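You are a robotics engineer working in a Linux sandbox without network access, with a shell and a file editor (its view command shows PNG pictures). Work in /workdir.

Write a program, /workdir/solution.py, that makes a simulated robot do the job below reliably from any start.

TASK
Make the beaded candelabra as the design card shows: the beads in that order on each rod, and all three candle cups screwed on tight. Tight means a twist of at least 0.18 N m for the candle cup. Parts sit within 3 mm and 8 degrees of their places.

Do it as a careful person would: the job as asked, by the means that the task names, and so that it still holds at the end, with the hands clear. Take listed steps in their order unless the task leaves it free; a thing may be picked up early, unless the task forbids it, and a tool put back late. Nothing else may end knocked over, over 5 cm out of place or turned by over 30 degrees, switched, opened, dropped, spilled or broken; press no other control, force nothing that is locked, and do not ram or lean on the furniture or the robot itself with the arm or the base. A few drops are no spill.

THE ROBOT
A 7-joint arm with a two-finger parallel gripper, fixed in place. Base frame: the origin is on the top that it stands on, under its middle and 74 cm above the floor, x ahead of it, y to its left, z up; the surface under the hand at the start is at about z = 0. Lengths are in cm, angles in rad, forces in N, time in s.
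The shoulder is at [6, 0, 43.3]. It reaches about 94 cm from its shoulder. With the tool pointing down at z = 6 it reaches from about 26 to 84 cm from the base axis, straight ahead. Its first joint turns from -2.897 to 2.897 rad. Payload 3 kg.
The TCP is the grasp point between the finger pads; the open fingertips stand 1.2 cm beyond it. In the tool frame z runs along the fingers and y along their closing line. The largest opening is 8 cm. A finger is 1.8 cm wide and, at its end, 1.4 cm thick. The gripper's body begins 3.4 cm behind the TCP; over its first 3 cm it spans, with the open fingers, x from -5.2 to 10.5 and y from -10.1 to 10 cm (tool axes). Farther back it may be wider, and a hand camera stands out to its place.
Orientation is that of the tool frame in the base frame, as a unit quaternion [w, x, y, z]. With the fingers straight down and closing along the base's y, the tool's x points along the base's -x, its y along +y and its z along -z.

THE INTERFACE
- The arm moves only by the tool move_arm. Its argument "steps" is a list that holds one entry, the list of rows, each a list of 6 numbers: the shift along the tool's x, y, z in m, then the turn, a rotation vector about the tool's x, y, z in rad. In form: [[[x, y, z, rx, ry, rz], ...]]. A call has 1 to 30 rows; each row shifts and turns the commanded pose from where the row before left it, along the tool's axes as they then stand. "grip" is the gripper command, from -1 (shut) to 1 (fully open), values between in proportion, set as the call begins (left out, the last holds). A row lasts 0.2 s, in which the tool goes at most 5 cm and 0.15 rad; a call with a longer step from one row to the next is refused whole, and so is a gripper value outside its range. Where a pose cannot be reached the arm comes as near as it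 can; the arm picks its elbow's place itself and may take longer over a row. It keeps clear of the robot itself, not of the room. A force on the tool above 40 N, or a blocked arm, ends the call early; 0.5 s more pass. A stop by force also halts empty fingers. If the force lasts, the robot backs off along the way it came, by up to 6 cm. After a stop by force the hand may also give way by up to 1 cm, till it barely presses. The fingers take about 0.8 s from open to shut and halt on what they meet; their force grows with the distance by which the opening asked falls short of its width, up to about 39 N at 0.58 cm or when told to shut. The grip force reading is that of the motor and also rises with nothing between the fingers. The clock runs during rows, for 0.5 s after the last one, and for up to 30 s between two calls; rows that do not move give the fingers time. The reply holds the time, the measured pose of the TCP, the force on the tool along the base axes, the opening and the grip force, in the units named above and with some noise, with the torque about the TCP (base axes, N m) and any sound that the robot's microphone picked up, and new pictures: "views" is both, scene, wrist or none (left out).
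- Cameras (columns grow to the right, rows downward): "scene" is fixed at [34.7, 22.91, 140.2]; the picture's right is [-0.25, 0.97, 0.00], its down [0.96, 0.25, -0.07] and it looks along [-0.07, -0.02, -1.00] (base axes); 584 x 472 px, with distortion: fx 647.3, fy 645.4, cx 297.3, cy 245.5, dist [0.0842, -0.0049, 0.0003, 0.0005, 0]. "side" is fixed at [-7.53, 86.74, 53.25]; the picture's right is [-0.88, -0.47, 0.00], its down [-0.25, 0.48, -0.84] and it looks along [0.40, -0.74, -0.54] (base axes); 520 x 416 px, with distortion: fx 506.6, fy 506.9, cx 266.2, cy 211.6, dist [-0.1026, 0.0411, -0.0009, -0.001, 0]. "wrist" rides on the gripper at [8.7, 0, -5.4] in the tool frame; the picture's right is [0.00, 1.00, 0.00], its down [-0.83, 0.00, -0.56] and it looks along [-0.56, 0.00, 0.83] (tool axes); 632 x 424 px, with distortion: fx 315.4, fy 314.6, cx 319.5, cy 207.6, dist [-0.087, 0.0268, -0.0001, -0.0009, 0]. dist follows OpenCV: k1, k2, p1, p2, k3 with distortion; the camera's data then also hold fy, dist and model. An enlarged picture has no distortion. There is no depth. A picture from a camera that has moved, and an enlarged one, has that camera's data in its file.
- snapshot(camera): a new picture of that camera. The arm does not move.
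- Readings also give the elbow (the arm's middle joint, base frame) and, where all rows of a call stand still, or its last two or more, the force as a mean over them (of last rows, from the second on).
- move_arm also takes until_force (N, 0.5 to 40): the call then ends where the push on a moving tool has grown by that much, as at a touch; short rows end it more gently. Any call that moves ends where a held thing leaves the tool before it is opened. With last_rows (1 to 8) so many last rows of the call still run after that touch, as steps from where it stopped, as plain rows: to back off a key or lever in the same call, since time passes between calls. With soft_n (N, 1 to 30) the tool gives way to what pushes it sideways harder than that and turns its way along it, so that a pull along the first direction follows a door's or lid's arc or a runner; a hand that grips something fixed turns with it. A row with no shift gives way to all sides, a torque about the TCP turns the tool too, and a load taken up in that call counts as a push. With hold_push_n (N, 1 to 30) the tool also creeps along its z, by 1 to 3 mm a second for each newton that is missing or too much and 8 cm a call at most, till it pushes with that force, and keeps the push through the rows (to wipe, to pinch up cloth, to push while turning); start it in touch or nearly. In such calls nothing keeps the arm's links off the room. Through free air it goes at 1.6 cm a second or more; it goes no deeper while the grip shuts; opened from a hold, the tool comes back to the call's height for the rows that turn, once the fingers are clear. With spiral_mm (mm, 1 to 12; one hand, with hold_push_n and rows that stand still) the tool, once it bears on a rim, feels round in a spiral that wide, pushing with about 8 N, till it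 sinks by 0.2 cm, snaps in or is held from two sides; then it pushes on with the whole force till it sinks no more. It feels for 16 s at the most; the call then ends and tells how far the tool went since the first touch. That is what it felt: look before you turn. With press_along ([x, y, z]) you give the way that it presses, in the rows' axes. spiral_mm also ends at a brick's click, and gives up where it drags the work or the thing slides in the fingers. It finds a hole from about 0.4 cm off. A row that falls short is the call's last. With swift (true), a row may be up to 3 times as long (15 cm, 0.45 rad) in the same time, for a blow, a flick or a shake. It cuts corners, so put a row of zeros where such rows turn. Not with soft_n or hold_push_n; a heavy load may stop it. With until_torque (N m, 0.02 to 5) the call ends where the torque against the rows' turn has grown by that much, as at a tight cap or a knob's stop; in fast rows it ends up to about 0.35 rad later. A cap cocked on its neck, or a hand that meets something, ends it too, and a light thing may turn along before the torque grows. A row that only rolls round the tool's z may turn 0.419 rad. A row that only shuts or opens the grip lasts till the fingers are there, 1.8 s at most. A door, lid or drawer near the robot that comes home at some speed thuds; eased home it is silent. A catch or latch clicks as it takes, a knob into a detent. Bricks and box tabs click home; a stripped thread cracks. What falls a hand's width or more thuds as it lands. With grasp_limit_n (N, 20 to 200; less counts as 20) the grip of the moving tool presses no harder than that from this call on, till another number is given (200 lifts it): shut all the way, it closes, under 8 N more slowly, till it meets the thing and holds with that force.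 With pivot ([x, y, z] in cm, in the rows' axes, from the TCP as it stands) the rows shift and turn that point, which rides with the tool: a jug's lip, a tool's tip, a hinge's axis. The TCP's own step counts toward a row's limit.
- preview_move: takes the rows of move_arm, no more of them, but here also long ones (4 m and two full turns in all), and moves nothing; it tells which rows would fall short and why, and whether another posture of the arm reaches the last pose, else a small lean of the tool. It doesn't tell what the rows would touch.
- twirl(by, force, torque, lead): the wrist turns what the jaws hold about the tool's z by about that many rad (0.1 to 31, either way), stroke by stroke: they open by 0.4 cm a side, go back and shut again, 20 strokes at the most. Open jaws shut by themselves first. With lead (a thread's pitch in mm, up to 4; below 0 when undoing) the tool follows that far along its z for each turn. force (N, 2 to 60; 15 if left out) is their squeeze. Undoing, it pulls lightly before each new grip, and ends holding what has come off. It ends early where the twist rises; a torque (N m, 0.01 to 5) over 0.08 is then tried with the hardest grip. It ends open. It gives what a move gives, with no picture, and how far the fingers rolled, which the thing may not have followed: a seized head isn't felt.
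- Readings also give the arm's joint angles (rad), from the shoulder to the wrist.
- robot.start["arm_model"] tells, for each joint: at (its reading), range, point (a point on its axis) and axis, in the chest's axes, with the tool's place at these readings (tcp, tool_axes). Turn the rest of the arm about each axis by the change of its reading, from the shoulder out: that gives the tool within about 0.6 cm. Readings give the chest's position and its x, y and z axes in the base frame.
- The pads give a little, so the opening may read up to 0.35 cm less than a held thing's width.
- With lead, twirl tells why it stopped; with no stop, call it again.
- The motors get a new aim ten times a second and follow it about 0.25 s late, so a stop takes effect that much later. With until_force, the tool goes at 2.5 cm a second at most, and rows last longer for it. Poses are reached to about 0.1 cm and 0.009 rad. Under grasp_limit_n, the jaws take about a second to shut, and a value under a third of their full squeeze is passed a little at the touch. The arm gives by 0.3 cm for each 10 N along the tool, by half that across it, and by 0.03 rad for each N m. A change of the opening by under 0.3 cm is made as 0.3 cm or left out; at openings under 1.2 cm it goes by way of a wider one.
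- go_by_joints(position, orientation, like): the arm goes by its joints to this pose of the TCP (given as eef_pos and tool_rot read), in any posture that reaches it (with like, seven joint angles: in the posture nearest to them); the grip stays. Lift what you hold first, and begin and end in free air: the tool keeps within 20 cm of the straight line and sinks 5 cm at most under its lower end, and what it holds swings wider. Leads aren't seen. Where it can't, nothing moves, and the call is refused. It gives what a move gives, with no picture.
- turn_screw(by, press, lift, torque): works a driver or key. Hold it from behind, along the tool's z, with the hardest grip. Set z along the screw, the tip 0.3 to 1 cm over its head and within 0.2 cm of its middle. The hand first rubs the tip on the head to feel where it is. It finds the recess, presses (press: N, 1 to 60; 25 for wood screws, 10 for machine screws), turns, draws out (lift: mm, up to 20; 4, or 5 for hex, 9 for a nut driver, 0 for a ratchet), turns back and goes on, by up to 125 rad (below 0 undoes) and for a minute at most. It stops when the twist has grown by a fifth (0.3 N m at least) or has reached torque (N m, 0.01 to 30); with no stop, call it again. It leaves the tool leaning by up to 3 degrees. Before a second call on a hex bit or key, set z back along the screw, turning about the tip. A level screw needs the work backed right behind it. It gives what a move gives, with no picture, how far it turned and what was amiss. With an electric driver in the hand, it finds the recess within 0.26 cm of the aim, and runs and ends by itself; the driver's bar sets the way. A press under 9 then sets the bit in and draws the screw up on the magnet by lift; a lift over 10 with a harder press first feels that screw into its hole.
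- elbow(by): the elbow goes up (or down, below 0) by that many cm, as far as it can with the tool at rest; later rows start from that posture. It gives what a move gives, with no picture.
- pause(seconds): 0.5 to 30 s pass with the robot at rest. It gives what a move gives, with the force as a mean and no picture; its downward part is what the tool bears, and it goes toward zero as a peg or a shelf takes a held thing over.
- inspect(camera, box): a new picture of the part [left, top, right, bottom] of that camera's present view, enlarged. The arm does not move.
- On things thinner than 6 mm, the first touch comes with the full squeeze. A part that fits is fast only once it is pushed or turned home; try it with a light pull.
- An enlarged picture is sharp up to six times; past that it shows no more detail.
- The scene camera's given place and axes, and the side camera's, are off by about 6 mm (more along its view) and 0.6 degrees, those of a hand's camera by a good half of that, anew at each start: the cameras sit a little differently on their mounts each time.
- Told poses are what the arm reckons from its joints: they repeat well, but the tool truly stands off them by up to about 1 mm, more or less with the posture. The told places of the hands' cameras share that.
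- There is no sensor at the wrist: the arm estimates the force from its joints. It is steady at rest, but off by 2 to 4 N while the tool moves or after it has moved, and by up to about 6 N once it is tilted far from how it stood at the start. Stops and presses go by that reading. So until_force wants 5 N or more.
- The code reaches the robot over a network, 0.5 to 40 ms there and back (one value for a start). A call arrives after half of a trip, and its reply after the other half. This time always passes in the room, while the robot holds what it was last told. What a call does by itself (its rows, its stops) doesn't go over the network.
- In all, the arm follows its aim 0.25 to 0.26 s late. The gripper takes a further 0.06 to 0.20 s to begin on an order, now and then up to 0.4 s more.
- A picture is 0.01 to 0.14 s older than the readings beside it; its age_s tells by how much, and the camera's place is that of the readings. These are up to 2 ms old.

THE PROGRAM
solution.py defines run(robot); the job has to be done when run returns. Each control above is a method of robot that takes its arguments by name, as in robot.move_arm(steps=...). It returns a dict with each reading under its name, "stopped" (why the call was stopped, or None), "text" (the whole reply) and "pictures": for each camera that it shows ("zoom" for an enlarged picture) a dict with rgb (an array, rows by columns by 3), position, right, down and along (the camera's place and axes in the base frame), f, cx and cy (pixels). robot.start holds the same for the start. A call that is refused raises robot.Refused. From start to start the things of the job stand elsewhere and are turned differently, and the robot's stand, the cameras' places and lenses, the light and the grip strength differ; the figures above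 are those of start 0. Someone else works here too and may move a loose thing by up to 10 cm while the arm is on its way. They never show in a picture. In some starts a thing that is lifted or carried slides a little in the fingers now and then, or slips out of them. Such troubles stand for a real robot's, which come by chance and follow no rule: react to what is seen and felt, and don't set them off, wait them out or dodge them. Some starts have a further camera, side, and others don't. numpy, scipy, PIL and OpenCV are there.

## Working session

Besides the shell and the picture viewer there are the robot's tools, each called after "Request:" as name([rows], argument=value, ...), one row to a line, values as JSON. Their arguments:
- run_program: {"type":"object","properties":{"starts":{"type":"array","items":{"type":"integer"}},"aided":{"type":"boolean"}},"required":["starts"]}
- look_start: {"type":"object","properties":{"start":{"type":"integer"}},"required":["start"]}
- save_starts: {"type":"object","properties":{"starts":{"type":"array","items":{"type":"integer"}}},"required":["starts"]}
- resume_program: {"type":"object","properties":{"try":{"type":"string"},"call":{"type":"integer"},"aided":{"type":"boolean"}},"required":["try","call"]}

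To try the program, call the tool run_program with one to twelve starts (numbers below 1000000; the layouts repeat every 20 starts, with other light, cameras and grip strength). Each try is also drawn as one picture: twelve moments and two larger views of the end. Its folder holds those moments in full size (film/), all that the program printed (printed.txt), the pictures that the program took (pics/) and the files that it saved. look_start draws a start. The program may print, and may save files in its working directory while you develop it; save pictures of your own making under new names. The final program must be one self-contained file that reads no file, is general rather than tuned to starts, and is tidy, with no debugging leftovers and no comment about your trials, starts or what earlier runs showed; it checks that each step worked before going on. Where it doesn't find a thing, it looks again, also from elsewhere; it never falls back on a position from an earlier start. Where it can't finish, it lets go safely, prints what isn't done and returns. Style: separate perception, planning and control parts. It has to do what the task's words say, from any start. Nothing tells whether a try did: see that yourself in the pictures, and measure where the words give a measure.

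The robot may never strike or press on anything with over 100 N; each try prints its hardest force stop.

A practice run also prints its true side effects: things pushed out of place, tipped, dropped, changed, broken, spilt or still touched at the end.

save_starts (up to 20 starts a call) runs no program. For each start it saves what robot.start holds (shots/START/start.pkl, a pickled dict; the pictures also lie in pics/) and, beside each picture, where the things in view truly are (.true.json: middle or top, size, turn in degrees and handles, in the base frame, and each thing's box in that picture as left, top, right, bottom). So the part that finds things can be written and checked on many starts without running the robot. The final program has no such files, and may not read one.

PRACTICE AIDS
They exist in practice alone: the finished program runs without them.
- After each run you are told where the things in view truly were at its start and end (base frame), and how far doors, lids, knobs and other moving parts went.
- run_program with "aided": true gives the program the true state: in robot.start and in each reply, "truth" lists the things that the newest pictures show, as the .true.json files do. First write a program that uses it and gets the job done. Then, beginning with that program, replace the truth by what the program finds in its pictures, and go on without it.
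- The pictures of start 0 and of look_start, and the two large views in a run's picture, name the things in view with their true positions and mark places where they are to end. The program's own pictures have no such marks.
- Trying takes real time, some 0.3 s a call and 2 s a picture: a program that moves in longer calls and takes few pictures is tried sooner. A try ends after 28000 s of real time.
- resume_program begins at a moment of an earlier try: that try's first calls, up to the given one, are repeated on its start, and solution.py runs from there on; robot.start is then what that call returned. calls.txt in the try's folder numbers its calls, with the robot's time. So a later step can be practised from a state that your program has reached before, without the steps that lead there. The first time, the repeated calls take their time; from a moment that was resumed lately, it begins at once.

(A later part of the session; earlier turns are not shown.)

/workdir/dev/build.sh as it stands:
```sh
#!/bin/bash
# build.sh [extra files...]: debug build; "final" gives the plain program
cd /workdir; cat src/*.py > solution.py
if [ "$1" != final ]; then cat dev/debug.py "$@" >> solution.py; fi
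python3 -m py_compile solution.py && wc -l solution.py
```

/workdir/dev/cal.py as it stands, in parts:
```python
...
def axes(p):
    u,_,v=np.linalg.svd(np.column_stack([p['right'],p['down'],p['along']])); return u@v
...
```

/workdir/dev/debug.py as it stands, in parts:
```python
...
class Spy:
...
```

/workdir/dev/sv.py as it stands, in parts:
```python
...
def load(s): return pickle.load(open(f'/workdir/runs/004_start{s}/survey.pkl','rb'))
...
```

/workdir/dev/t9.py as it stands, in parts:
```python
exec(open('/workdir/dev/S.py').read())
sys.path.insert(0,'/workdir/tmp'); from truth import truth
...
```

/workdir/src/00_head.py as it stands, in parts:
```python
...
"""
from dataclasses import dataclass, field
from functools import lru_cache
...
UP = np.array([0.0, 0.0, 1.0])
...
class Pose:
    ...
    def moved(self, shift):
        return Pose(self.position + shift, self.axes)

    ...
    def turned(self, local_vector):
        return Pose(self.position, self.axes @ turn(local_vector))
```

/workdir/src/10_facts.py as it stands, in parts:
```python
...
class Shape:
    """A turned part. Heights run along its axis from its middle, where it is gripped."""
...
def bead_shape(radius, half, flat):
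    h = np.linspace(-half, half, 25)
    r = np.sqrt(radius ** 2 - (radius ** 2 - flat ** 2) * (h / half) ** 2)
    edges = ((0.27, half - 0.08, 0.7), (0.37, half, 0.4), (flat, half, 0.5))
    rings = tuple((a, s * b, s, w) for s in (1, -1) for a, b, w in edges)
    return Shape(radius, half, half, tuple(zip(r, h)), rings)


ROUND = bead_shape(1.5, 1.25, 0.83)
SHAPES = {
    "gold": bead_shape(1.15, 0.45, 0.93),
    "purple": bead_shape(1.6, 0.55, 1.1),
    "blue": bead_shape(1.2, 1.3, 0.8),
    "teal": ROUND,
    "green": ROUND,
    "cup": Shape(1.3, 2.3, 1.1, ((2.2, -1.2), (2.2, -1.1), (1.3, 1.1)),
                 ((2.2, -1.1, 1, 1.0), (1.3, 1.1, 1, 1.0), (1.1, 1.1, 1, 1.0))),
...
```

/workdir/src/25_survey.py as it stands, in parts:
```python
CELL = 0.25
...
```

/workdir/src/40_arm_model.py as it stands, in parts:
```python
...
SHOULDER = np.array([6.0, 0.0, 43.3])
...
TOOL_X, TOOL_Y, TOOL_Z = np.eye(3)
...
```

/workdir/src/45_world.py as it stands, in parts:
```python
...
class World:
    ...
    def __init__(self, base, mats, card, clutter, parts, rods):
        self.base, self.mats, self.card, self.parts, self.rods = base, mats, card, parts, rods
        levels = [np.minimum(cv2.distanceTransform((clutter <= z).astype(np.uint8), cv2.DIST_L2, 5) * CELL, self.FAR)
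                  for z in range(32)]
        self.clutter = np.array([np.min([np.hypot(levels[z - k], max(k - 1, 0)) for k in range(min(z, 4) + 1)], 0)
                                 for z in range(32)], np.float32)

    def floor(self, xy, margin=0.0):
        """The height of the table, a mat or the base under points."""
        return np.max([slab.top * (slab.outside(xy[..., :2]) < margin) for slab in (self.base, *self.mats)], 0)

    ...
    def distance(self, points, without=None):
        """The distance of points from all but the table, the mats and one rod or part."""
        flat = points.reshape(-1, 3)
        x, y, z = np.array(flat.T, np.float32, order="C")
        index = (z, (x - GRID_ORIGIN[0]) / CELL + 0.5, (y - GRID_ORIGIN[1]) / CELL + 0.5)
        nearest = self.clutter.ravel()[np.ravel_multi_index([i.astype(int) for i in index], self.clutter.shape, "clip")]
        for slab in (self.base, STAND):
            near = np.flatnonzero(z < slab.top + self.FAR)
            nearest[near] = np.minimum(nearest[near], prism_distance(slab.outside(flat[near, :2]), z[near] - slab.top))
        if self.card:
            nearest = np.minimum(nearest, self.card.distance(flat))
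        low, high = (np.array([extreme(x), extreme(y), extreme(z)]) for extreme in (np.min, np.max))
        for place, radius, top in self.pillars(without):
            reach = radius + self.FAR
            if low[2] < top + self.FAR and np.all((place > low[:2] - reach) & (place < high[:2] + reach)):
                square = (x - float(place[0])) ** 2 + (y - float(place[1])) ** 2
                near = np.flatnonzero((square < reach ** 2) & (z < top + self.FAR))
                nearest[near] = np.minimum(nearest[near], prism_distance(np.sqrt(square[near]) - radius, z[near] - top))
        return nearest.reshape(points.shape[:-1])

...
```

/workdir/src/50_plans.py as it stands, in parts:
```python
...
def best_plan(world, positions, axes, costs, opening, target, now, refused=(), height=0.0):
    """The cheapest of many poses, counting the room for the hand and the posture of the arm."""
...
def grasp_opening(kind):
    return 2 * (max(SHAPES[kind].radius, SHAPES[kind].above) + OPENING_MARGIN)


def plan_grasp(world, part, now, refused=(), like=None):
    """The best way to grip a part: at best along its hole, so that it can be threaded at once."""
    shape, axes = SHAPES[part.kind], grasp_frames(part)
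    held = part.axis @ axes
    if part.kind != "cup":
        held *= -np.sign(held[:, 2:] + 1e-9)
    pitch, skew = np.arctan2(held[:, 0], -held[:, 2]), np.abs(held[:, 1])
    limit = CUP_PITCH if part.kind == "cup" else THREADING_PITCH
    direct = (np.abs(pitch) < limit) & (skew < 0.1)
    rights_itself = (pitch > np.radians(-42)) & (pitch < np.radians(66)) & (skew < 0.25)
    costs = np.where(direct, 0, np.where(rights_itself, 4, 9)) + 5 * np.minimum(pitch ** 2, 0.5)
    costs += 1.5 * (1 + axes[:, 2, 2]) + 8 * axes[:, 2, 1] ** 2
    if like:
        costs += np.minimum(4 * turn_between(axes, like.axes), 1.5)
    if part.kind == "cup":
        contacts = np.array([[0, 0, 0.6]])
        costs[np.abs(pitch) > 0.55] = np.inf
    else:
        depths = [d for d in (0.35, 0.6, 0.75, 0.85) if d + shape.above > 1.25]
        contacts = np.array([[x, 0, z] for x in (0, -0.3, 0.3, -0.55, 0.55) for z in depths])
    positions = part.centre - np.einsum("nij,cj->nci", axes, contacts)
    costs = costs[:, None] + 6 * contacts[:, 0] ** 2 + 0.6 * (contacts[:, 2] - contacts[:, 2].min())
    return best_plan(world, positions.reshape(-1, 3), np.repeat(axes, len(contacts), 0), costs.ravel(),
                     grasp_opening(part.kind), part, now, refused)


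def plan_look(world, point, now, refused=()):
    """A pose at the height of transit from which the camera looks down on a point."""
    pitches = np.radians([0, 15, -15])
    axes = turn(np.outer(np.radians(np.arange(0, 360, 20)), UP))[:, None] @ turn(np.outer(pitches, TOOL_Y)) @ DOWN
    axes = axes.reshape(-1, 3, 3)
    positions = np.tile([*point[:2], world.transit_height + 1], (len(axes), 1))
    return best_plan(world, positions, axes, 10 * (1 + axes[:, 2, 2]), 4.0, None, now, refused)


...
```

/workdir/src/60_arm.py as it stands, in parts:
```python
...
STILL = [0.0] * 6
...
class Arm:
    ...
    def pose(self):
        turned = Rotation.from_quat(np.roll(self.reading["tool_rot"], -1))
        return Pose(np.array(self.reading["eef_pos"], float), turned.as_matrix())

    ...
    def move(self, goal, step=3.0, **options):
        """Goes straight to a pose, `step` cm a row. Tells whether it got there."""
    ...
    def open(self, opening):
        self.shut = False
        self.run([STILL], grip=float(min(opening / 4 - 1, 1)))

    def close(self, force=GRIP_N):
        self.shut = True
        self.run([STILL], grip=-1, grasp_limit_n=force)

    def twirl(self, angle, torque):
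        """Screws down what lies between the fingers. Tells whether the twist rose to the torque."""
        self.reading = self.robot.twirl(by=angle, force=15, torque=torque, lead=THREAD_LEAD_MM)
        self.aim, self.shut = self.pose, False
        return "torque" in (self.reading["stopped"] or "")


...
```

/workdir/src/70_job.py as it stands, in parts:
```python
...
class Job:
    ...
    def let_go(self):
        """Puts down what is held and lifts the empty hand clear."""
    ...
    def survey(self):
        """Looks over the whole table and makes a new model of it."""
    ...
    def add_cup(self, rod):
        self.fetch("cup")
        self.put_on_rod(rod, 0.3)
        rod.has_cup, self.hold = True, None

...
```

```bash
cd /workdir && python3 - <<'E'
def sub(p,a,b,n=1):
    s=open(p).read(); assert a in s,(p,a); open(p,'w').write(s.replace(a,b) if n==0 else s.replace(a,b,n))
open('dev/ed.py','w').write('''def sub(p,a,b):
    p='/workdir/src/'+p+'.py' if '/' not in p else p
    s=open(p).read(); assert s.count(a)==1,(p,s.count(a),a); open(p,'w').write(s.replace(a,b))
def between(p,a,b,new):
    p='/workdir/src/'+p+'.py' if '/' not in p else p
    s=open(p).read(); i=s.index(a); j=s.index(b,i) if b else len(s); open(p,'w').write(s[:i]+new+s[j:])
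''')
E
python3 - <<'E'
import sys; sys.path.insert(0,'/workdir/dev')
from ed import *
sub('10_facts','ROUND = bead_shape(1.5, 1.25, 0.83)','ROUND = bead_shape(1.478, 1.25, 0.82)')
sub('10_facts','bead_shape(1.15, 0.45, 0.93)','bead_shape(1.138, 0.45, 0.92)')
sub('10_facts','bead_shape(1.6, 0.55, 1.1)','bead_shape(1.583, 0.55, 1.09)')
sub('10_facts','bead_shape(1.2, 1.3, 0.8)','bead_shape(1.187, 1.3, 0.79)')
between('10_facts','    "cup": Shape','}\n','''    "cup": Shape(1.29, 2.3, 1.1, ((2.18, -1.2), (2.18, -1.1), (1.29, 1.1)),
                 ((2.18, -1.1, 1, 1.0), (1.29, 1.1, 1, 1.0), (1.09, 1.1, 1, 1.0))),
''')
between('45_world','        levels = [np.minimum','    def floor','''        self.slack = 0.0        # how far the hand may enter the clutter's hull, which is wider than the clutter
        free = [(clutter <= z).astype(np.uint8) for z in range(32)]
        beside = [np.minimum(cv2.distanceTransform(f, cv2.DIST_L2, 5) * CELL, self.FAR) for f in free]
        self.clutter = np.array(
            [np.min([np.hypot(beside[z - k], max(k - 1, 0)) for k in range(min(z, 4) + 1)], 0)
             - np.clip(clutter - z - 0.5, 0, cv2.distanceTransform(1 - free[z], cv2.DIST_L2, 5) * CELL)
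             for z in range(32)], np.float32)

    def with_slack(self, slack):
        world = copy(self)
        world.slack = slack
        return world

''')
sub('45_world','''self.clutter.shape, "clip")]
''','''self.clutter.shape, "clip")]
        nearest += self.slack
''')
sub('00_head','from dataclasses','from copy import copy\nfrom dataclasses')
sub('50_plans','''    return best_plan(world, positions.reshape(-1, 3), np.repeat(axes, len(contacts), 0), costs.ravel(),
                     grasp_opening(part.kind), part, now, refused)
''','''    plans = (best_plan(world.with_slack(slack), positions.reshape(-1, 3), np.repeat(axes, len(contacts), 0),
                       costs.ravel(), grasp_opening(part.kind), part, now, refused) for slack in (0, 0.8, 2, 4))
    return next(filter(None, plans), None)
''')
sub('50_plans','''    return best_plan(world, positions, axes, 10 * (1 + axes[:, 2, 2]), 4.0, None, now, refused)''','''    return best_plan(world.with_slack(2), positions, axes, 10 * (1 + axes[:, 2, 2]), 4.0, None, now, refused)''')
E
cat > tmp/x_cup.py <<'E'

def run(robot):
    job = Job(Spy(robot)); arm = job.arm
    for rod in job.rods: rod.beads = len(rod.design)
    job.let_go(); job.survey()
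    rod = max(job.rods[::2], key=lambda r: np.linalg.norm(r.tip[:2] - SHOULDER[:2]))
    job.add_cup(rod)
    mid = arm.aim
    def show(tag):
        r = arm.reading
        print(tag, 't%.0f' % r['clock'], 'p', arm.pose.position - mid.position, 'roll %.2f' % Rotation.from_matrix(mid.axes.T @ arm.pose.axes).as_rotvec()[2], 'F', r['ft_force'], 'M', r['moment'], r['finger_gap'], r['gripper_force'], (r['stopped'] or '')[:40])
    def roll(to, lead, step, **o):
        by = to - Rotation.from_matrix(mid.axes.T @ arm.aim.axes).as_rotvec()[2]; n = int(abs(by) / step) + 1
        ok = arm.run([[0, 0, lead * by / n / 2 / np.pi / 1000, 0, 0, float(by / n)]] * n, **o)
        arm.aim = arm.aim.turned(TOOL_Z * by).moved(-UP * lead * by / 20 / np.pi) if ok else arm.pose
        return ok
    show('start'); stops = 0
    for k in range(32):
        ok = roll(0.6, 1, 0.2 if not stops else 0.04, until_torque=0.12 if stops < 2 else 0.3); show('fwd%d' % k)
        if not ok or stops:
            stops += 1; arm.run([STILL] * 4); show('   still')
        if stops > 5: break
        arm.open(3.4)
        if k % 4 == 0: show('   open')
        roll(-0.6, 0, 0.3); arm.close(20 if stops < 2 else 200)
        if k % 4 == 0 or stops: show('   shut')
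    arm.open(3.6); arm.move(arm.aim.moved(8 * UP))
E
dev/build.sh tmp/x_cup.py
```

```text
1698 solution.py
```

Request:
resume_program(try="012_start5", call=913)

```text
start 5: the program ran to its end; ended at 1206 s after 163 calls; force stops 0; side effects: none; picture: runs/014_start5/film.png
truly, at the start (base frame, cm): candelabra base middle [34.5, 14.1, 7.5], turned -114.0 degrees; spacer bead middle [31.5, 42.0, 1.3], turned -84.0 degrees; round bead middle [26.5, 43.6, 2.1], turned 130.0 degrees; barrel bead middle [35.0, 48.0, 2.1], turned -137.0 degrees; spacer bead middle [32.1, 34.3, 1.3], turned 76.0 degrees; spacer bead middle [26.7, -16.9, 1.3], turned 94.0 degrees; round bead middle [29.8, -22.2, 2.1], turned -118.0 degrees; barrel bead middle [25.9, -6.6, 2.1], turned 174.0 degrees; spacer bead middle [41.6, -9.3, 1.3], turned 169.0 degrees; spacer bead middle [41.3, -21.6, 1.3], turned 119.0 degrees; round bead middle [18.0, 50.3, 1.3], turned -139.0 degrees; disc bead middle [25.8, -11.5, 1.4], turned 22.0 degrees; barrel bead middle [39.5, 33.2, 2.1], turned -121.0 degrees; disc bead middle [33.8, -11.9, 1.4], turned -29.0 degrees; round bead middle [27.7, 35.5, 2.1], turned -79.0 degrees; spacer bead middle [33.4, -2.1, 0.5], turned 63.0 degrees
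truly, at the end (base frame, cm): candelabra base middle [34.5, 14.1, 7.5], turned -114.0 degrees; spacer bead middle [38.0, 21.9, 9.1], turned -86.0 degrees; round bead middle [31.1, 6.4, 4.8], turned -126.0 degrees; barrel bead middle [34.5, 14.1, 8.4], turned 80.0 degrees; spacer bead middle [31.0, 6.3, 9.1], turned 171.0 degrees; spacer bead middle [34.5, 14.1, 13.7], turned 164.0 degrees; round bead middle [37.9, 21.9, 4.8], turned 174.0 degrees; barrel bead middle [37.9, 21.8, 7.3], turned 65.0 degrees; spacer bead middle [37.9, 21.8, 3.1], turned -140.0 degrees; spacer bead middle [34.5, 14.1, 3.0], turned -145.0 degrees; round bead middle [34.4, 14.1, 12.0], turned -180.0 degrees; disc bead middle [34.5, 14.1, 10.2], turned -15.0 degrees; barrel bead middle [31.1, 6.3, 7.3], turned 31.0 degrees; disc bead middle [34.5, 14.0, 6.5], turned -16.0 degrees; round bead middle [34.5, 14.0, 4.7], turned -58.0 degrees; spacer bead middle [31.0, 6.3, 3.1], turned 79.0 degrees
-0.08, -0.09] 2.48 19.6 
fwd2 t1122 p [-0.04  0.11 -0.  ] roll 0.60 F [-0.1, 3.5, 1.5] M [-0.03, 0.12, -0.12] 2.52 19.8 
fwd3 t1128 p [-0.02  0.13  0.02] roll 0.60 F [-1.1, 1.6, 0.6] M [0.25, 0.06, -0.11] 2.48 19.4 
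fwd4 t1133 p [-0.05  0.13 -0.03] roll 0.60 F [-1.6, 2.5, 1.8] M [0.15, -0.05, -0.04] 2.45 19.8 
   open t1134 p [-0.05  0.03 -0.  ] roll 0.61 F [-1.7, -2.5, 2.3] M [0.3, -0.14, -0.08] 3.47 0.0 
   shut t1137 p [-0.01  0.    0.04] roll -0.60 F [-0.6, -0.1, 1.3] M [-0.02, -0.16, -0.12] 2.52 19.9 
[135 1137s] !! move_arm [37.81, 21.71, 12.74] [-0.6, -1.7, 1.6] 2.52 ['stopped in row 3: the torque grew by the amount asked; the commanded pose is now the measured one']
fwd5 t1138 p [-0.03  0.02  0.04] roll -0.45 F [-0.6, -1.7, 1.6] M [0.15, -0.13, -0.1] 2.52 19.8 stopped in row 3: the torque grew by the
   still t1139 p [-0.03  0.02  0.04] roll -0.45 F [-1.0, -1.5, 1.6] M [0.17, -0.14, -0.08] 2.52 19.7 
   shut t1142 p [-0.01  0.01  0.03] roll -0.60 F [0.2, -0.4, 1.4] M [0.04, 0.02, -0.05] 2.52 20.3 
fwd6 t1149 p [-0.06  0.16  0.01] roll 0.59 F [-3.9, 1.8, 2.3] M [0.2, -0.21, -0.08] 2.48 20.0 
   still t1150 p [-0.06  0.16  0.01] roll 0.60 F [-4.0, 1.8, 2.1] M [0.22, -0.18, -0.06] 2.48 20.2 
   shut t1154 p [-0.01  0.01  0.06] roll -0.60 F [-1.0, 0.0, 2.4] M [-0.05, -0.18, -0.19] 2.41 41.2 
fwd7 t1163 p [-0.06  0.13  0.05] roll 0.59 F [-3.3, 4.7, 2.6] M [0.31, -0.28, -0.12] 2.41 41.1 
   still t1164 p [-0.07  0.13  0.05] roll 0.59 F [-2.9, 5.0, 2.5] M [0.34, -0.24, -0.17] 2.41 41.3 
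   shut t1168 p [-0.04 -0.01 -0.01] roll -0.60 F [-3.2, -1.5, 3.8] M [0.03, -0.26, -0.23] 2.48 41.4 
fwd8 t1178 p [-0.1   0.15 -0.04] roll 0.59 F [-4.3, 3.3, 2.7] M [0.05, -0.06, -0.08] 2.45 40.8 
   still t1180 p [-0.1   0.15 -0.04] roll 0.59 F [-4.3, 3.1, 2.7] M [0.04, -0.05, -0.09] 2.45 41.4 
   open t1181 p [-0.09  0.15 -0.04] roll 0.59 F [-0.9, -0.6, 2.9] M [0.08, -0.05, -0.1] 3.47 0.1 
   shut t1183 p [-0.03  0.02  0.05] roll -0.61 F [-1.2, 0.1, 2.7] M [0.04, -0.11, -0.17] 2.48 40.6 
fwd9 t1190 p [-0.08  0.13  0.03] roll 0.59 F [-3.5, 2.0, 2.3] M [0.31, -0.14, -0.1] 2.48 41.1 
   still t1191 p [-0.08  0.13  0.03] roll 0.59 F [-3.5, 1.9, 2.3] M [0.27, -0.12, -0.11] 2.48 40.8 
   shut t1195 p [-0.04  0.04 -0.  ] roll -0.60 F [0.7, -1.7, 0.9] M [0.16, 0.08, -0.19] 2.45 40.8 
fwd10 t1202 p [-0.09  0.14 -0.01] roll 0.59 F [-3.3, 2.1, 2.5] M [-0.08, -0.14, -0.21] 2.41 40.9 
   still t1204 p [-0.08  0.14 -0.01] roll 0.59 F [-3.2, 2.4, 2.3] M [0.04, -0.15, -0.27] 2.41 40.9
```

```bash
cd /workdir && cut -c1-220 runs/014_start5/printed.txt | head -28; tail -3 runs/014_start5/printed.txt | cut -c1-200
```

```text
[76 1052s] base [34.44 14.03] 65.8 sc 0.73 mount [-0.05 -0.37  0.45 -0.    0.    0.  ] cup(42,-16)0.95 cup(40,40)0.91 cup(40,48)0.87 11.6s
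[76 1052s] ==== fetch cup
[77 1064s] plan_grasp [40.5 40.5  3.7] yaw 160 pitch 0 roll 0 cost 0.3 q [ 0.8  0.4  0.   2.3 -0.   0.5 -1.9] 0.0s
[85 1074s] d002 fit cup n1 c [40.46 40.42  3.11] d [-0.04 -0.08  0.01] ax [ 0.02 -0.    1.  ] sc 3.12/1.61 0.7s
[85 1074s] plan_grasp [40.46 40.42  3.7 ] yaw 160 pitch 0 roll 0 cost 0.1 q [ 0.8  0.4  0.   2.3 -0.   0.5 -1.9] 0.0s
[89 1081s] d003 fit cup n2 c [40.44 40.46  2.98] d [-0.02  0.03 -0.12] ax [ 0.02 -0.    1.  ] sc 3.05/0.00 0.6s
[89 1081s] plan_grasp [40.49 40.44  3.67] yaw 160 pitch 0 roll 0 cost 0.1 q [ 0.8  0.4  0.   2.3 -0.   0.5 -1.9] 0.0s
[92 1086s] creep True left [ 0.02 -0.02 -0.02] of 0.00 F [-0.7, -1.8, 1.1] tilt 0.002
[97 1091s] d004 fit cup n1 c [40.32 40.49 18.26] d [-0.13  0.06 -0.22] ax [ 0.01 -0.01  1.  ] sc 2.57/0.69 0.3s
[97 1091s] hold [-0.17  0.01  0.77] [ 0.01  0.01 -1.  ] was [-0.02  0.    0.58] [-0. -0. -1.] gap 2.48
[97 1091s] plan_threading [37.78 21.71 12.57] yaw 22 pitch 1 roll 0 cost 0.2 q [0.5 0.1 0.1 2.8 0.  0.3 0.2] 0.0s
[105 1099s] d005 rod [38.05 21.81 10.4 ] sc 0.50 free 
[108 1103s] d006 rod [37.97 21.77 10.4 ] sc 0.52 free [38.07 21.82 10.29]
[110 1104s] d007 fit cup n1 c [38.89 20.49 15.64] d [0.06 0.01 0.  ] ax [ 0.01 -0.01  1.  ] sc 2.57/0.75 0.3s
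[110 1104s] hold [-0.21 -0.    0.77] [ 0.01 -0.   -1.  ] was [-0.17  0.01  0.77] [ 0.01  0.01 -1.  ] gap 2.48
[114 1110s] creep False left [ 0.    0.03 -0.75] of -0.90 F [-0.6, 0.3, 3.1] tilt 0.004
start t1110 p [-0.02  0.06 -0.  ] roll -0.00 F [-0.6, 0.3, 3.1] M [-0.07, -0.04, -0.06] 2.45 18.0 stopped in row 7: the force on the tool 
fwd0 t1111 p [-0.03  0.11 -0.  ] roll 0.60 F [-0.5, 1.3, 0.3] M [0.17, 0.08, -0.06] 2.45 17.5 
   open t1112 p [-0.05  0.01 -0.  ] roll 0.60 F [-2.0, -1.0, 0.4] M [0.11, -0.11, -0.08] 3.43 0.0 
   shut t1114 p [ 0.01 -0.01  0.01] roll -0.60 F [2.1, -1.0, 3.3] M [0.07, -0.11, -0.1] 2.48 19.9 
fwd1 t1116 p [-0.06  0.11  0.02] roll 0.61 F [-1.2, 2.9, 2.7] M [0.1, -0.08, -0.09] 2.48 19.6 
fwd2 t1122 p [-0.04  0.11 -0.  ] roll 0.60 F [-0.1, 3.5, 1.5] M [-0.03, 0.12, -0.12] 2.52 19.8 
fwd3 t1128 p [-0.02  0.13  0.02] roll 0.60 F [-1.1, 1.6, 0.6] M [0.25, 0.06, -0.11] 2.48 19.4 
fwd4 t1133 p [-0.05  0.13 -0.03] roll 0.60 F [-1.6, 2.5, 1.8] M [0.15, -0.05, -0.04] 2.45 19.8 
   open t1134 p [-0.05  0.03 -0.  ] roll 0.61 F [-1.7, -2.5, 2.3] M [0.3, -0.14, -0.08] 3.47 0.0 
   shut t1137 p [-0.01  0.    0.04] roll -0.60 F [-0.6, -0.1, 1.3] M [-0.02, -0.16, -0.12] 2.52 19.9 
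[135 1137s] !! move_arm [37.81, 21.71, 12.74] [-0.6, -1.7, 1.6] 2.52 ['stopped in row 3: the torque grew by the amount asked; the commanded pose is now the measured one']
fwd5 t1138 p [-0.03  0.02  0.04] roll -0.45 F [-0.6, -1.7, 1.6] M [0.15, -0.13, -0.1] 2.52 19.8 stopped in row 3: the torque grew by the
   shut t1195 p [-0.04  0.04 -0.  ] roll -0.60 F [0.7, -1.7, 0.9] M [0.16, 0.08, -0.19] 2.45 40.8 
fwd10 t1202 p [-0.09  0.14 -0.01] roll 0.59 F [-3.3, 2.1, 2.5] M [-0.08, -0.14, -0.21] 2.41 40.9 
   still t1204 p [-0.08  0.14 -0.01] roll 0.59 F [-3.2, 2.4, 2.3] M [0.04, -0.15, -0.27] 2.41 40.9 
```

```bash
cd /workdir && tail -5 runs/014_start5/calls.txt; cat > tmp/x_cup2.py <<'E'

def run(robot):
    job = Job(Spy(robot)); arm = job.arm
    mid = arm.aim.turned(TOOL_Z * -0.6)
    def show(tag):
        r = arm.reading
        print(tag, 't%.0f' % r['clock'], 'p', arm.pose.position - mid.position, 'roll %.3f' % Rotation.from_matrix(mid.axes.T @ arm.pose.axes).as_rotvec()[2], 'F', r['ft_force'], 'M', r['moment'], r['finger_gap'], r['gripper_force'], (r['stopped'] or '')[:20])
    def roll(to, lead, step, **o):
        by = to - Rotation.from_matrix(mid.axes.T @ arm.aim.axes).as_rotvec()[2]; n = int(abs(by) / step) + 1
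        ok = arm.run([[0, 0, lead * by / n / 2 / np.pi / 1000, 0, 0, float(by / n)]] * n, **o)
        arm.aim = arm.aim.turned(TOOL_Z * by).moved(-UP * lead * by / 20 / np.pi) if ok else arm.pose
        return ok
    def back(force):
        arm.open(3.4); roll(-0.6, 0, 0.3); arm.close(force)
    for k in range(14):
        back(20); ok = roll(0.6, 1, 0.15, until_torque=0.2); show('fwd%d' % k)
        if not ok: break
    for force in (20, 28, 200):
        back(force); show('shut %d' % force)
        for a in np.arange(-0.55, -0.1, 0.05):
            roll(a, 0, 0.03); show('   ')
            if arm.reading['moment'][2] > 0.45: break
    for k in range(3):
        back(200); roll(0.6, 0, 0.04, until_torque=0.3); show('tight'); arm.run([STILL] * 4); show('   still')
    arm.open(3.6); show('open'); arm.move(arm.aim.moved(8 * UP))
E
dev/build.sh tmp/x_cup2.py
```

```text
1072 1195.2 s move_arm
1073 1202.2 s move_arm
1074 1203.5 s move_arm
1075 1204.4 s move_arm
1076 1205.5 s move_arm
1696 solution.py
```

Request:
resume_program(try="014_start5", call=1074)

```text
start 5: the program ran to its end; ended at 1336 s after 101 calls; force stops 0; side effects: none; picture: runs/015_start5/film.png
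truly, at the start (base frame, cm): candelabra base middle [34.5, 14.1, 7.5], turned -114.0 degrees; spacer bead middle [31.5, 42.0, 1.3], turned -84.0 degrees; round bead middle [26.5, 43.6, 2.1], turned 130.0 degrees; barrel bead middle [35.0, 48.0, 2.1], turned -137.0 degrees; spacer bead middle [32.1, 34.3, 1.3], turned 76.0 degrees; spacer bead middle [26.7, -16.9, 1.3], turned 94.0 degrees; round bead middle [29.8, -22.2, 2.1], turned -118.0 degrees; barrel bead middle [25.9, -6.6, 2.1], turned 174.0 degrees; spacer bead middle [41.6, -9.3, 1.3], turned 169.0 degrees; spacer bead middle [41.3, -21.6, 1.3], turned 119.0 degrees; round bead middle [18.0, 50.3, 1.3], turned -139.0 degrees; disc bead middle [25.8, -11.5, 1.4], turned 22.0 degrees; barrel bead middle [39.5, 33.2, 2.1], turned -121.0 degrees; disc bead middle [33.8, -11.9, 1.4], turned -29.0 degrees; round bead middle [27.7, 35.5, 2.1], turned -79.0 degrees; spacer bead middle [33.4, -2.1, 0.5], turned 63.0 degrees
truly, at the end (base frame, cm): candelabra base middle [34.5, 14.1, 7.5], turned -114.0 degrees; spacer bead middle [37.9, 21.9, 9.0], turned -87.0 degrees; round bead middle [31.0, 6.4, 4.8], turned -125.0 degrees; barrel bead middle [34.5, 14.1, 8.4], turned 81.0 degrees; spacer bead middle [31.0, 6.4, 9.1], turned 171.0 degrees; spacer bead middle [34.4, 14.1, 13.7], turned 164.0 degrees; round bead middle [37.9, 21.9, 4.7], turned 174.0 degrees; barrel bead middle [37.9, 21.9, 7.3], turned 64.0 degrees; spacer bead middle [37.8, 21.9, 3.0], turned -140.0 degrees; spacer bead middle [34.5, 14.1, 3.0], turned -145.0 degrees; round bead middle [34.4, 14.1, 12.0], turned -180.0 degrees; disc bead middle [34.5, 14.1, 10.2], turned -15.0 degrees; barrel bead middle [31.0, 6.3, 7.3], turned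 31.0 degrees; disc bead middle [34.4, 14.1, 6.5], turned -15.0 degrees; round bead middle [34.5, 14.1, 4.7], turned -58.0 degrees; spacer bead middle [31.0, 6.3, 3.1], turned 79.0 degrees
 -0.256 F [-2.0, -1.2, 1.9] M [0.15, -0.21, -0.14] 2.45 23.0 
    t1306 p [ 0.01 -0.08  0.04] roll -0.212 F [-2.2, -0.7, 0.7] M [-0.03, -0.45, -0.1] 2.45 23.0 
    t1307 p [ 0.01 -0.07  0.04] roll -0.168 F [-1.6, -1.8, 2.5] M [-0.03, -0.3, 0.14] 2.45 22.7 
shut 200 t1310 p [ 0.04 -0.07  0.03] roll -0.606 F [1.4, -2.6, 1.5] M [0.0, -0.23, -0.11] 2.45 41.6 
    t1311 p [ 0.04 -0.07  0.03] roll -0.565 F [-0.8, -2.0, 2.1] M [-0.01, -0.3, 0.1] 2.45 41.0 
    t1312 p [ 0.04 -0.07  0.03] roll -0.521 F [-2.2, -2.2, 1.8] M [-0.02, -0.5, 0.18] 2.45 40.9 
    t1313 p [ 0.04 -0.06  0.03] roll -0.473 F [-2.3, -1.8, 2.6] M [0.07, -0.29, 0.26] 2.45 41.5 
    t1314 p [ 0.04 -0.06  0.03] roll -0.421 F [-0.9, -0.2, 1.7] M [0.24, 0.04, 0.19] 2.45 41.0 
    t1315 p [ 0.   -0.09  0.03] roll -0.369 F [-1.7, -0.7, 1.5] M [-0.06, -0.26, 0.18] 2.48 41.2 
    t1316 p [-0.01 -0.09  0.03] roll -0.315 F [-1.2, -1.4, 2.7] M [0.17, -0.07, 0.16] 2.48 40.8 
    t1316 p [-0.02 -0.09  0.03] roll -0.267 F [-2.8, -0.2, 1.4] M [-0.01, -0.38, 0.15] 2.48 40.8 
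    t1317 p [-0.02 -0.09  0.03] roll -0.218 F [-0.3, -2.0, 1.1] M [0.1, -0.28, 0.11] 2.48 40.7 
    t1318 p [-0.02 -0.08  0.03] roll -0.166 F [-1.1, -2.8, 0.9] M [0.21, -0.25, 0.06] 2.48 40.7 
[88 1321s] !! move_arm [37.78, 21.78, 12.73] [-3.4, -1.4, 0.9] 2.41 ['stopped in row 4: the torque grew by the amount asked; the commanded pose is now the measured one']
tight t1322 p [ 0.02 -0.06  0.03] roll -0.521 F [-3.4, -1.4, 0.9] M [0.25, -0.31, -0.49] 2.41 40.8 stopped in row 4: th
   still t1324 p [ 0.02 -0.06  0.03] roll -0.525 F [-3.2, -1.7, 1.5] M [0.43, -0.02, -0.37] 2.41 40.7 
[93 1326s] !! move_arm [37.79, 21.78, 12.73] [-0.8, -0.4, 4.1] 2.41 ['stopped in row 4: the torque grew by the amount asked; the commanded pose is now the measured one']
tight t1328 p [ 0.03 -0.06  0.03] roll -0.518 F [-0.8, -0.4, 4.1] M [0.26, 0.22, -0.44] 2.41 41.1 stopped in row 4: th
   still t1329 p [ 0.03 -0.06  0.03] roll -0.522 F [0.2, -1.8, 3.2] M [0.06, -0.13, -0.34] 2.41 41.0 
[98 1332s] !! move_arm [37.79, 21.79, 12.72] [1.8, -0.2, 2.5] 2.41 ['stopped in row 4: the torque grew by the amount asked; the commanded pose is now the measured one']
tight t1333 p [ 0.03 -0.05  0.02] roll -0.506 F [1.8, -0.2, 2.5] M [-0.07, 0.02, -0.37] 2.41 41.6 stopped in row 4: th
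   still t1334 p [ 0.03 -0.05  0.02] roll -0.512 F [1.4, -0.4, 2.5] M [-0.16, -0.06, -0.31] 2.41 41.4 
open t1335 p [ 0.03 -0.05  0.02] roll -0.515 F [1.5, 1.2, 2.7] M [-0.07, 0.21, -0.22] 3.6 0.0
```

```bash
cd /workdir && grep -v '!!' runs/015_start5/printed.txt | cut -c1-140 | head -32
```

```text
fwd0 t1210 p [-0.05 -0.03  0.03] roll 0.596 F [-4.2, 4.0, 1.2] M [0.17, -0.11, -0.17] 2.45 18.5 
fwd1 t1216 p [-0.02  0.01 -0.01] roll 0.602 F [-3.9, 2.6, 2.2] M [0.12, -0.05, -0.05] 2.48 19.8 
fwd2 t1223 p [ 0.   -0.02  0.02] roll 0.598 F [-3.7, 4.0, 1.0] M [0.08, -0.02, -0.09] 2.52 20.0 
fwd3 t1229 p [-0.01 -0.02 -0.01] roll 0.602 F [-4.7, 4.5, 2.8] M [0.22, -0.24, -0.07] 2.45 19.4 
fwd4 t1236 p [ 0.06 -0.02  0.01] roll 0.600 F [-0.6, 3.8, 3.1] M [0.06, -0.08, -0.14] 2.48 19.5 
fwd5 t1244 p [-0.02  0.01 -0.01] roll 0.602 F [-2.7, 4.9, 1.1] M [0.11, 0.02, -0.03] 2.52 19.9 
fwd6 t1250 p [0.02 0.   0.05] roll 0.604 F [-4.6, 5.4, 1.8] M [0.06, -0.14, -0.13] 2.48 19.8 
fwd7 t1258 p [-0.01  0.    0.01] roll 0.596 F [-3.1, 3.1, 0.9] M [0.19, -0.11, -0.14] 2.45 19.4 
fwd8 t1265 p [-0.01 -0.02 -0.03] roll 0.604 F [-4.2, 4.6, 2.7] M [-0.1, -0.15, -0.24] 2.48 19.9 
fwd9 t1271 p [ 0.   -0.01  0.06] roll 0.600 F [-3.5, 4.5, 3.0] M [0.23, -0.01, -0.15] 2.52 19.9 
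fwd10 t1278 p [-0.04  0.    0.02] roll 0.600 F [-4.9, 4.7, 1.1] M [0.22, -0.19, -0.15] 2.45 18.9 
fwd11 t1284 p [-0.02 -0.09  0.03] roll -0.034 F [0.0, 1.2, 3.3] M [-0.1, -0.08, -0.14] 2.45 17.7 stopped in row 5: th
shut 20 t1287 p [ 0.06 -0.1   0.03] roll -0.601 F [2.1, -2.4, 1.8] M [0.23, -0.11, -0.26] 2.45 19.1 
    t1288 p [ 0.07 -0.07  0.03] roll -0.561 F [1.2, 0.0, 0.7] M [0.09, -0.09, -0.03] 2.45 18.3 
    t1289 p [ 0.07 -0.06  0.03] roll -0.506 F [1.1, -1.1, 0.9] M [0.05, -0.14, -0.07] 2.45 19.4 
    t1290 p [ 0.06 -0.06  0.03] roll -0.458 F [1.3, -1.0, 1.3] M [0.08, -0.12, 0.03] 2.45 18.9 
    t1291 p [ 0.06 -0.06  0.03] roll -0.410 F [2.8, -2.4, 1.7] M [0.27, 0.06, 0.07] 2.45 18.9 
    t1292 p [ 0.06 -0.06  0.03] roll -0.365 F [3.3, -1.7, 1.5] M [0.18, 0.08, 0.06] 2.45 18.7 
    t1293 p [ 0.06 -0.05  0.03] roll -0.311 F [5.4, -2.2, 1.2] M [0.27, 0.26, 0.1] 2.45 18.7 
    t1294 p [ 0.06 -0.05  0.03] roll -0.266 F [3.5, -1.9, 2.5] M [0.08, 0.06, 0.11] 2.45 18.8 
    t1295 p [ 0.05 -0.05  0.03] roll -0.216 F [5.4, -2.2, 1.4] M [0.01, 0.25, 0.24] 2.45 18.7 
    t1296 p [ 0.05 -0.05  0.03] roll -0.166 F [0.5, -1.2, 1.5] M [0.05, -0.01, 0.2] 2.45 18.7 
shut 28 t1299 p [ 0.04 -0.1   0.04] roll -0.604 F [-1.0, -1.2, 2.4] M [-0.03, -0.25, -0.06] 2.48 24.4 
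    t1300 p [ 0.03 -0.11  0.04] roll -0.564 F [-1.7, -1.1, 3.1] M [0.07, -0.13, 0.05] 2.48 24.5 
    t1301 p [ 0.03 -0.09  0.04] roll -0.512 F [-0.3, -1.0, 3.0] M [0.05, -0.07, 0.06] 2.52 25.1 
    t1302 p [ 0.04 -0.08  0.04] roll -0.463 F [-0.7, -0.1, 1.5] M [0.14, -0.04, -0.01] 2.52 25.4 
    t1303 p [ 0.03 -0.09  0.04] roll -0.411 F [-1.7, -1.1, 1.3] M [0.1, -0.23, -0.04] 2.52 24.8 
    t1304 p [ 0.03 -0.08  0.04] roll -0.360 F [-1.6, -1.1, 1.9] M [0.12, -0.14, -0.09] 2.48 25.1 
    t1305 p [ 0.01 -0.09  0.04] roll -0.307 F [-1.6, 0.1, 1.8] M [-0.11, -0.25, -0.07] 2.48 24.3 
    t1306 p [ 0.01 -0.09  0.04] roll -0.256 F [-2.0, -1.2, 1.9] M [0.15, -0.21, -0.14] 2.45 23.0 
    t1306 p [ 0.01 -0.08  0.04] roll -0.212 F [-2.2, -0.7, 0.7] M [-0.03, -0.45, -0.1] 2.45 23.0 
    t1307 p [ 0.01 -0.07  0.04] roll -0.168 F [-1.6, -1.8, 2.5] M [-0.03, -0.3, 0.14] 2.45 22.7 
```

```bash
cd /workdir && python3 -c "
import json,glob
f=sorted(glob.glob('shots/5/pics/*wrist*.true.json'))[0]; d=json.load(open(f)); print(d.keys()); print(d['things'][:2]); print([t['name'] for t in d['things']])"; awk '$2>1270 && $2<1286' runs/015_start5/calls.txt
cat > tmp/x_cup3.py <<'E'

def run(robot):
    job = Job(Spy(robot)); arm = job.arm
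    mid = arm.aim.turned(TOOL_Z * -0.6)
    def show(tag):
        r = arm.reading
        T = robot.inspect(camera='wrist', box=[270, 250, 370, 330])['truth']
        T = T['things'] if isinstance(T, dict) else T
        c = [t for t in T if 'cup' in t['name']]
        print(tag, 'roll %.1f' % np.degrees(Rotation.from_matrix(mid.axes.T @ arm.pose.axes).as_rotvec()[2]), 'Mz', r['moment'][2], r['gripper_force'], (r['stopped'] or '')[:17], [(t['centre'][2], t['yaw']) for t in c])
    def roll(to, lead, step, **o):
        by = to - Rotation.from_matrix(mid.axes.T @ arm.aim.axes).as_rotvec()[2]; n = int(abs(by) / step) + 1
        ok = arm.run([[0, 0, lead * by / n / 2 / np.pi / 1000, 0, 0, float(by / n)]] * n, **o)
        arm.aim = arm.aim.turned(TOOL_Z * by).moved(-UP * lead * by / 20 / np.pi) if ok else arm.pose
        return ok
    def back(force):
        arm.open(3.4); show('open'); roll(-0.6, 0, 0.3); arm.close(force)
    for force, top, step in ((20, .61, .15), (20, .61, .15), (200, .61, .1)):
        back(force); show('shut %d' % force)
        for a in np.arange(-0.6 + step, top, step):
            roll(a, 0, 0.05); show('   ')
    for k in range(2):
        back(200); roll(0.6, 0, 0.04, until_torque=0.3); show('tight')
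    back(200); show('shut')
    for a in np.arange(-0.7, -1.11, -.1):
        roll(a, 0, 0.05); show('   undo')
    arm.open(3.6); show('open'); arm.move(arm.aim.moved(8 * UP))
E
dev/build.sh tmp/x_cup3.py
```

```text
dict_keys(['time_s', 'things'])
[{'name': 'candelabra base', 'centre': [34.5, 14.1, 7.5], 'size': [25.0, 8.4, 15.1], 'yaw': -114.0, 'tilt': 0, 'foot_top_z': [0.0, 15.1], 'box': [49, 220, 237, 356]}, {'name': 'spacer bead', 'centre': [31.5, 42.0, 1.3], 'size': [2.3, 2.3, 0.9], 'yaw': -84.0, 'tilt': 0, 'foot_top_z': [0.8, 1.7], 'box': [327, 247, 344, 261]}]
['candelabra base', 'spacer bead', 'round bead', 'barrel bead', 'spacer bead', 'spacer bead', 'round bead', 'barrel bead', 'spacer bead', 'spacer bead', 'round bead', 'disc bead', 'barrel bead', 'disc bead', 'round bead', 'spacer bead']
1114 1271.1 s move_arm
1115 1272.9 s move_arm
1116 1274.5 s move_arm
1117 1275.8 s move_arm
1118 1278.1 s move_arm
1119 1279.4 s move_arm
1120 1281.0 s move_arm
1121 1282.3 s move_arm
1122 1284.0 s move_arm
1123 1285.1 s move_arm
1698 solution.py
```

Request:
resume_program(try="015_start5", call=1118, aided=true)

```text
start 5: the program crashed; ended at 1326 s after 76 calls; force stops 0; side effects: candle cup2 is still touched; picture: runs/016_start5/film.png
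truly, at the start (base frame, cm): candelabra base middle [34.5, 14.1, 7.5], turned -114.0 degrees; spacer bead middle [31.5, 42.0, 1.3], turned -84.0 degrees; round bead middle [26.5, 43.6, 2.1], turned 130.0 degrees; barrel bead middle [35.0, 48.0, 2.1], turned -137.0 degrees; spacer bead middle [32.1, 34.3, 1.3], turned 76.0 degrees; spacer bead middle [26.7, -16.9, 1.3], turned 94.0 degrees; round bead middle [29.8, -22.2, 2.1], turned -118.0 degrees; barrel bead middle [25.9, -6.6, 2.1], turned 174.0 degrees; spacer bead middle [41.6, -9.3, 1.3], turned 169.0 degrees; spacer bead middle [41.3, -21.6, 1.3], turned 119.0 degrees; round bead middle [18.0, 50.3, 1.3], turned -139.0 degrees; disc bead middle [25.8, -11.5, 1.4], turned 22.0 degrees; barrel bead middle [39.5, 33.2, 2.1], turned -121.0 degrees; disc bead middle [33.8, -11.9, 1.4], turned -29.0 degrees; round bead middle [27.7, 35.5, 2.1], turned -79.0 degrees; spacer bead middle [33.4, -2.1, 0.5], turned 63.0 degrees
truly, at the end (base frame, cm): candelabra base middle [34.5, 14.1, 7.5], turned -114.0 degrees; spacer bead middle [38.0, 21.9, 9.0], turned -88.0 degrees; round bead middle [31.1, 6.4, 4.8], turned -126.0 degrees; barrel bead middle [34.5, 14.1, 8.4], turned 80.0 degrees; spacer bead middle [31.0, 6.3, 9.1], turned 171.0 degrees; spacer bead middle [34.5, 14.1, 13.7], turned 164.0 degrees; round bead middle [38.0, 21.9, 4.7], turned 174.0 degrees; barrel bead middle [38.0, 21.8, 7.3], turned 64.0 degrees; spacer bead middle [38.0, 21.8, 3.0], turned -141.0 degrees; spacer bead middle [34.6, 14.1, 3.0], turned -146.0 degrees; round bead middle [34.5, 14.1, 12.0], turned -180.0 degrees; disc bead middle [34.5, 14.1, 10.2], turned -16.0 degrees; barrel bead middle [31.1, 6.3, 7.3], turned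 31.0 degrees; disc bead middle [34.5, 14.0, 6.5], turned -16.0 degrees; round bead middle [34.6, 14.0, 4.7], turned -59.0 degrees; spacer bead middle [31.0, 6.3, 3.1], turned 79.0 degrees
open roll 34.5 Mz -0.18 0.1  []
shut 20 roll -34.4 Mz -0.11 19.7  []
    roll -26.1 Mz -0.05 19.8  []
    roll -17.2 Mz -0.1 19.5  []
    roll -8.9 Mz -0.04 17.9  []
    roll -0.4 Mz -0.04 17.9  []
    roll 8.2 Mz 0.08 17.5  []
    roll 16.5 Mz 0.24 17.6  []
    roll 25.4 Mz 0.13 19.3  []
    roll 34.0 Mz 0.04 20.8  []
open roll 34.1 Mz -0.08 0.1  []
shut 20 roll -34.6 Mz -0.08 19.8  []
    roll -26.1 Mz 0.09 20.2  []
    roll -17.5 Mz -0.17 19.4  []
    roll -9.4 Mz -0.01 18.6  []
    roll -0.4 Mz -0.04 20.5  []
    roll 8.4 Mz -0.03 20.8  []
    roll 17.1 Mz -0.17 18.4  []
    roll 25.4 Mz 0.03 19.8  []
    roll 34.0 Mz 0.02 21.6  []
open roll 34.1 Mz -0.13 0.0  []
shut 200 roll -34.2 Mz -0.08 40.3  []
    roll -29.1 Mz 0.22 41.0  []
    roll -23.7 Mz 0.18 41.0  []
    roll -17.6 Mz 0.09 41.2  []
    roll -11.8 Mz 0.11 40.7  []
    roll -6.0 Mz 0.01 41.3  []
    roll -0.5 Mz 0.24 40.5  []
    roll 4.7 Mz 0.4 40.8  []
    roll 10.5 Mz 0.34 40.5  []
    roll 16.4 Mz 0.23 40.5  []
    roll 22.3 Mz 0.12 40.8  []
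    roll 28.1 Mz 0.03 40.6  []
    roll 33.9 Mz -0.03 40.6  []
open roll 34.1 Mz -0.12 0.2  []
[41 1326s] REFUSED move_arm the rows must be a list of 1 to 30 entries
Traceback (most recent call last):
  File "solution.py", line 1694, in run
    back(200); roll(0.6, 0, 0.04, until_torque=0.3); show('tight')
               ~~~~^^^^^^^^^^^^^^^^^^^^^^^^^^^^^^^^
  File "solution.py", line 1684, in roll
    ok = arm.run([[0, 0, lead * by / n / 2 / np.pi / 1000, 0, 0, float(by / n)]] * n, **o)
  File "solution.py", line 1163, in run
    self.reading = self.robot.move_arm(steps=[rows], **options)
                   ~~~~~~~~~~~~~~~~~~~^^^^^^^^^^^^^^^^^^^^^^^^^
  File "solution.py", line 1659, in f
    try: r = getattr(s.r, n)(**k)
             ~~~~~~~~~~~~~~~^^^^^
Refused: the rows must be a list of 1 to 30 entries
```

```bash
cd /workdir && cat > tmp/x.py <<'E'

def run(robot):
    for r in (robot.snapshot(camera='wrist'), robot.inspect(camera='wrist', box=[270, 250, 370, 330]), robot.inspect(camera='wrist', box=[220, 200, 420, 400]), robot.snapshot(camera='side')):
        T = r['truth']; print(type(T), len(T), str([(t['name'], t.get('yaw')) for t in T])[:600] if isinstance(T, list) else str(T)[:600])
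E
dev/build.sh tmp/x.py
```

```text
1675 solution.py
```

Request:
resume_program(try="015_start5", call=1118, aided=true)

```text
start 5: the program ran to its end; ended at 1278 s after 4 calls; force stops 0; side effects: candle cup2 is still touched; picture: runs/017_start5/film.png
truly, at the start (base frame, cm): candelabra base middle [34.5, 14.1, 7.5], turned -114.0 degrees; spacer bead middle [31.5, 42.0, 1.3], turned -84.0 degrees; round bead middle [26.5, 43.6, 2.1], turned 130.0 degrees; barrel bead middle [35.0, 48.0, 2.1], turned -137.0 degrees; spacer bead middle [32.1, 34.3, 1.3], turned 76.0 degrees; spacer bead middle [26.7, -16.9, 1.3], turned 94.0 degrees; round bead middle [29.8, -22.2, 2.1], turned -118.0 degrees; barrel bead middle [25.9, -6.6, 2.1], turned 174.0 degrees; spacer bead middle [41.6, -9.3, 1.3], turned 169.0 degrees; spacer bead middle [41.3, -21.6, 1.3], turned 119.0 degrees; round bead middle [18.0, 50.3, 1.3], turned -139.0 degrees; disc bead middle [25.8, -11.5, 1.4], turned 22.0 degrees; barrel bead middle [39.5, 33.2, 2.1], turned -121.0 degrees; disc bead middle [33.8, -11.9, 1.4], turned -29.0 degrees; round bead middle [27.7, 35.5, 2.1], turned -79.0 degrees; spacer bead middle [33.4, -2.1, 0.5], turned 63.0 degrees
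truly, at the end (base frame, cm): candelabra base middle [34.5, 14.1, 7.5], turned -114.0 degrees; spacer bead middle [38.0, 21.9, 9.0], turned -86.0 degrees; round bead middle [31.1, 6.4, 4.8], turned -126.0 degrees; barrel bead middle [34.5, 14.1, 8.4], turned 80.0 degrees; spacer bead middle [31.0, 6.3, 9.1], turned 171.0 degrees; spacer bead middle [34.4, 14.1, 13.7], turned 164.0 degrees; round bead middle [37.9, 21.9, 4.8], turned 174.0 degrees; barrel bead middle [37.9, 21.8, 7.3], turned 65.0 degrees; spacer bead middle [37.9, 21.8, 3.1], turned -140.0 degrees; spacer bead middle [34.5, 14.1, 3.0], turned -145.0 degrees; round bead middle [34.4, 14.1, 12.0], turned -180.0 degrees; disc bead middle [34.5, 14.1, 10.2], turned -15.0 degrees; barrel bead middle [31.1, 6.3, 7.3], turned 31.0 degrees; disc bead middle [34.5, 14.0, 6.5], turned -16.0 degrees; round bead middle [34.5, 14.0, 4.7], turned -58.0 degrees; spacer bead middle [31.0, 6.3, 3.1], turned 79.0 degrees
<class 'list'> 16 [('candelabra base', -114.0), ('spacer bead', -86.0), ('round bead', -126.0), ('barrel bead', 80.0), ('spacer bead', 171.0), ('spacer bead', 164.0), ('round bead', 174.0), ('barrel bead', 65.0), ('spacer bead', -140.0), ('spacer bead', -145.0), ('round bead', -180.0), ('disc bead', -15.0), ('barrel bead', 31.0), ('disc bead', -16.0), ('round bead', -58.0), ('spacer bead', 79.0)]
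<class 'list'> 16 [('candelabra base', -114.0), ('spacer bead', -86.0), ('round bead', -126.0), ('barrel bead', 80.0), ('spacer bead', 171.0), ('spacer bead', 164.0), ('round bead', 174.0), ('barrel bead', 65.0), ('spacer bead', -140.0), ('spacer bead', -145.0), ('round bead', -180.0), ('disc bead', -15.0), ('barrel bead', 31.0), ('disc bead', -16.0), ('round bead', -58.0), ('spacer bead', 79.0)]
<class 'list'> 16 [('candelabra base', -114.0), ('spacer bead', -86.0), ('round bead', -126.0), ('barrel bead', 80.0), ('spacer bead', 171.0), ('spacer bead', 164.0), ('round bead', 174.0), ('barrel bead', 65.0), ('spacer bead', -140.0), ('spacer bead', -145.0), ('round bead', -180.0), ('disc bead', -15.0), ('barrel bead', 31.0), ('disc bead', -16.0), ('round bead', -58.0), ('spacer bead', 79.0)]
<class 'list'> 16 [('candelabra base', -114.0), ('spacer bead', -86.0), ('round bead', -126.0), ('barrel bead', 80.0), ('spacer bead', 171.0), ('spacer bead', 164.0), ('round bead', 174.0), ('barrel bead', 65.0), ('spacer bead', -140.0), ('spacer bead', -145.0), ('round bead', -180.0), ('disc bead', -15.0), ('barrel bead', 31.0), ('disc bead', -16.0), ('round bead', -58.0), ('spacer bead', 79.0)]
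```

```bash
cd /workdir && cat > tmp/x_cup3.py <<'E'

def run(robot):
    job = Job(Spy(robot)); arm = job.arm
    mid = arm.aim.turned(TOOL_Z * -0.6)
    def show(tag):
        r = arm.reading
        print(tag, 't%.1f' % r['clock'], arm.pose.position - mid.position, 'roll %.2f' % Rotation.from_matrix(mid.axes.T @ arm.pose.axes).as_rotvec()[2], 'Mz', r['moment'][2], r['finger_gap'], r['gripper_force'], r.get('fingers rolled'), r.get('strokes'), (r['stopped'] or '')[:70], [t for t in r['text'].split('\n') if 'heard' in t])
    def roll(to, step, **o):
        by = to - Rotation.from_matrix(mid.axes.T @ arm.aim.axes).as_rotvec()[2]; n = int(abs(by) / step) + 1
        ok = arm.run([[0, 0, 0, 0, 0, float(by / n)]] * n, **o)
        arm.aim = arm.aim.turned(TOOL_Z * by) if ok else arm.pose
    def tw(by, torque):
        arm.reading = robot.twirl(by=by, force=15, torque=torque, lead=1.0); arm.aim = arm.pose; show('twirl')
    for k in range(3):
        arm.open(3.4); roll(0.6, 0.3); arm.close(20); roll(-0.6, 0.15)
    show('undone'); arm.open(3.4)
    n = 0
    for k in range(9):
        roll(-0.55, 0.3); tw(1.1, 0.3); n += bool(arm.reading['stopped'])
        if n == 3: break
    roll(0.3, 0.3); show('open'); arm.close(200); show('shut')
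    for a in np.arange(0.28, -0.2, -.03):
        roll(a, 0.05); print('%.2f' % arm.reading['moment'][2], end=' ')
    print(); arm.open(3.6); show('open'); arm.move(arm.aim.moved(8 * UP))
E
dev/build.sh tmp/x_cup3.py
```

```text
1695 solution.py
```

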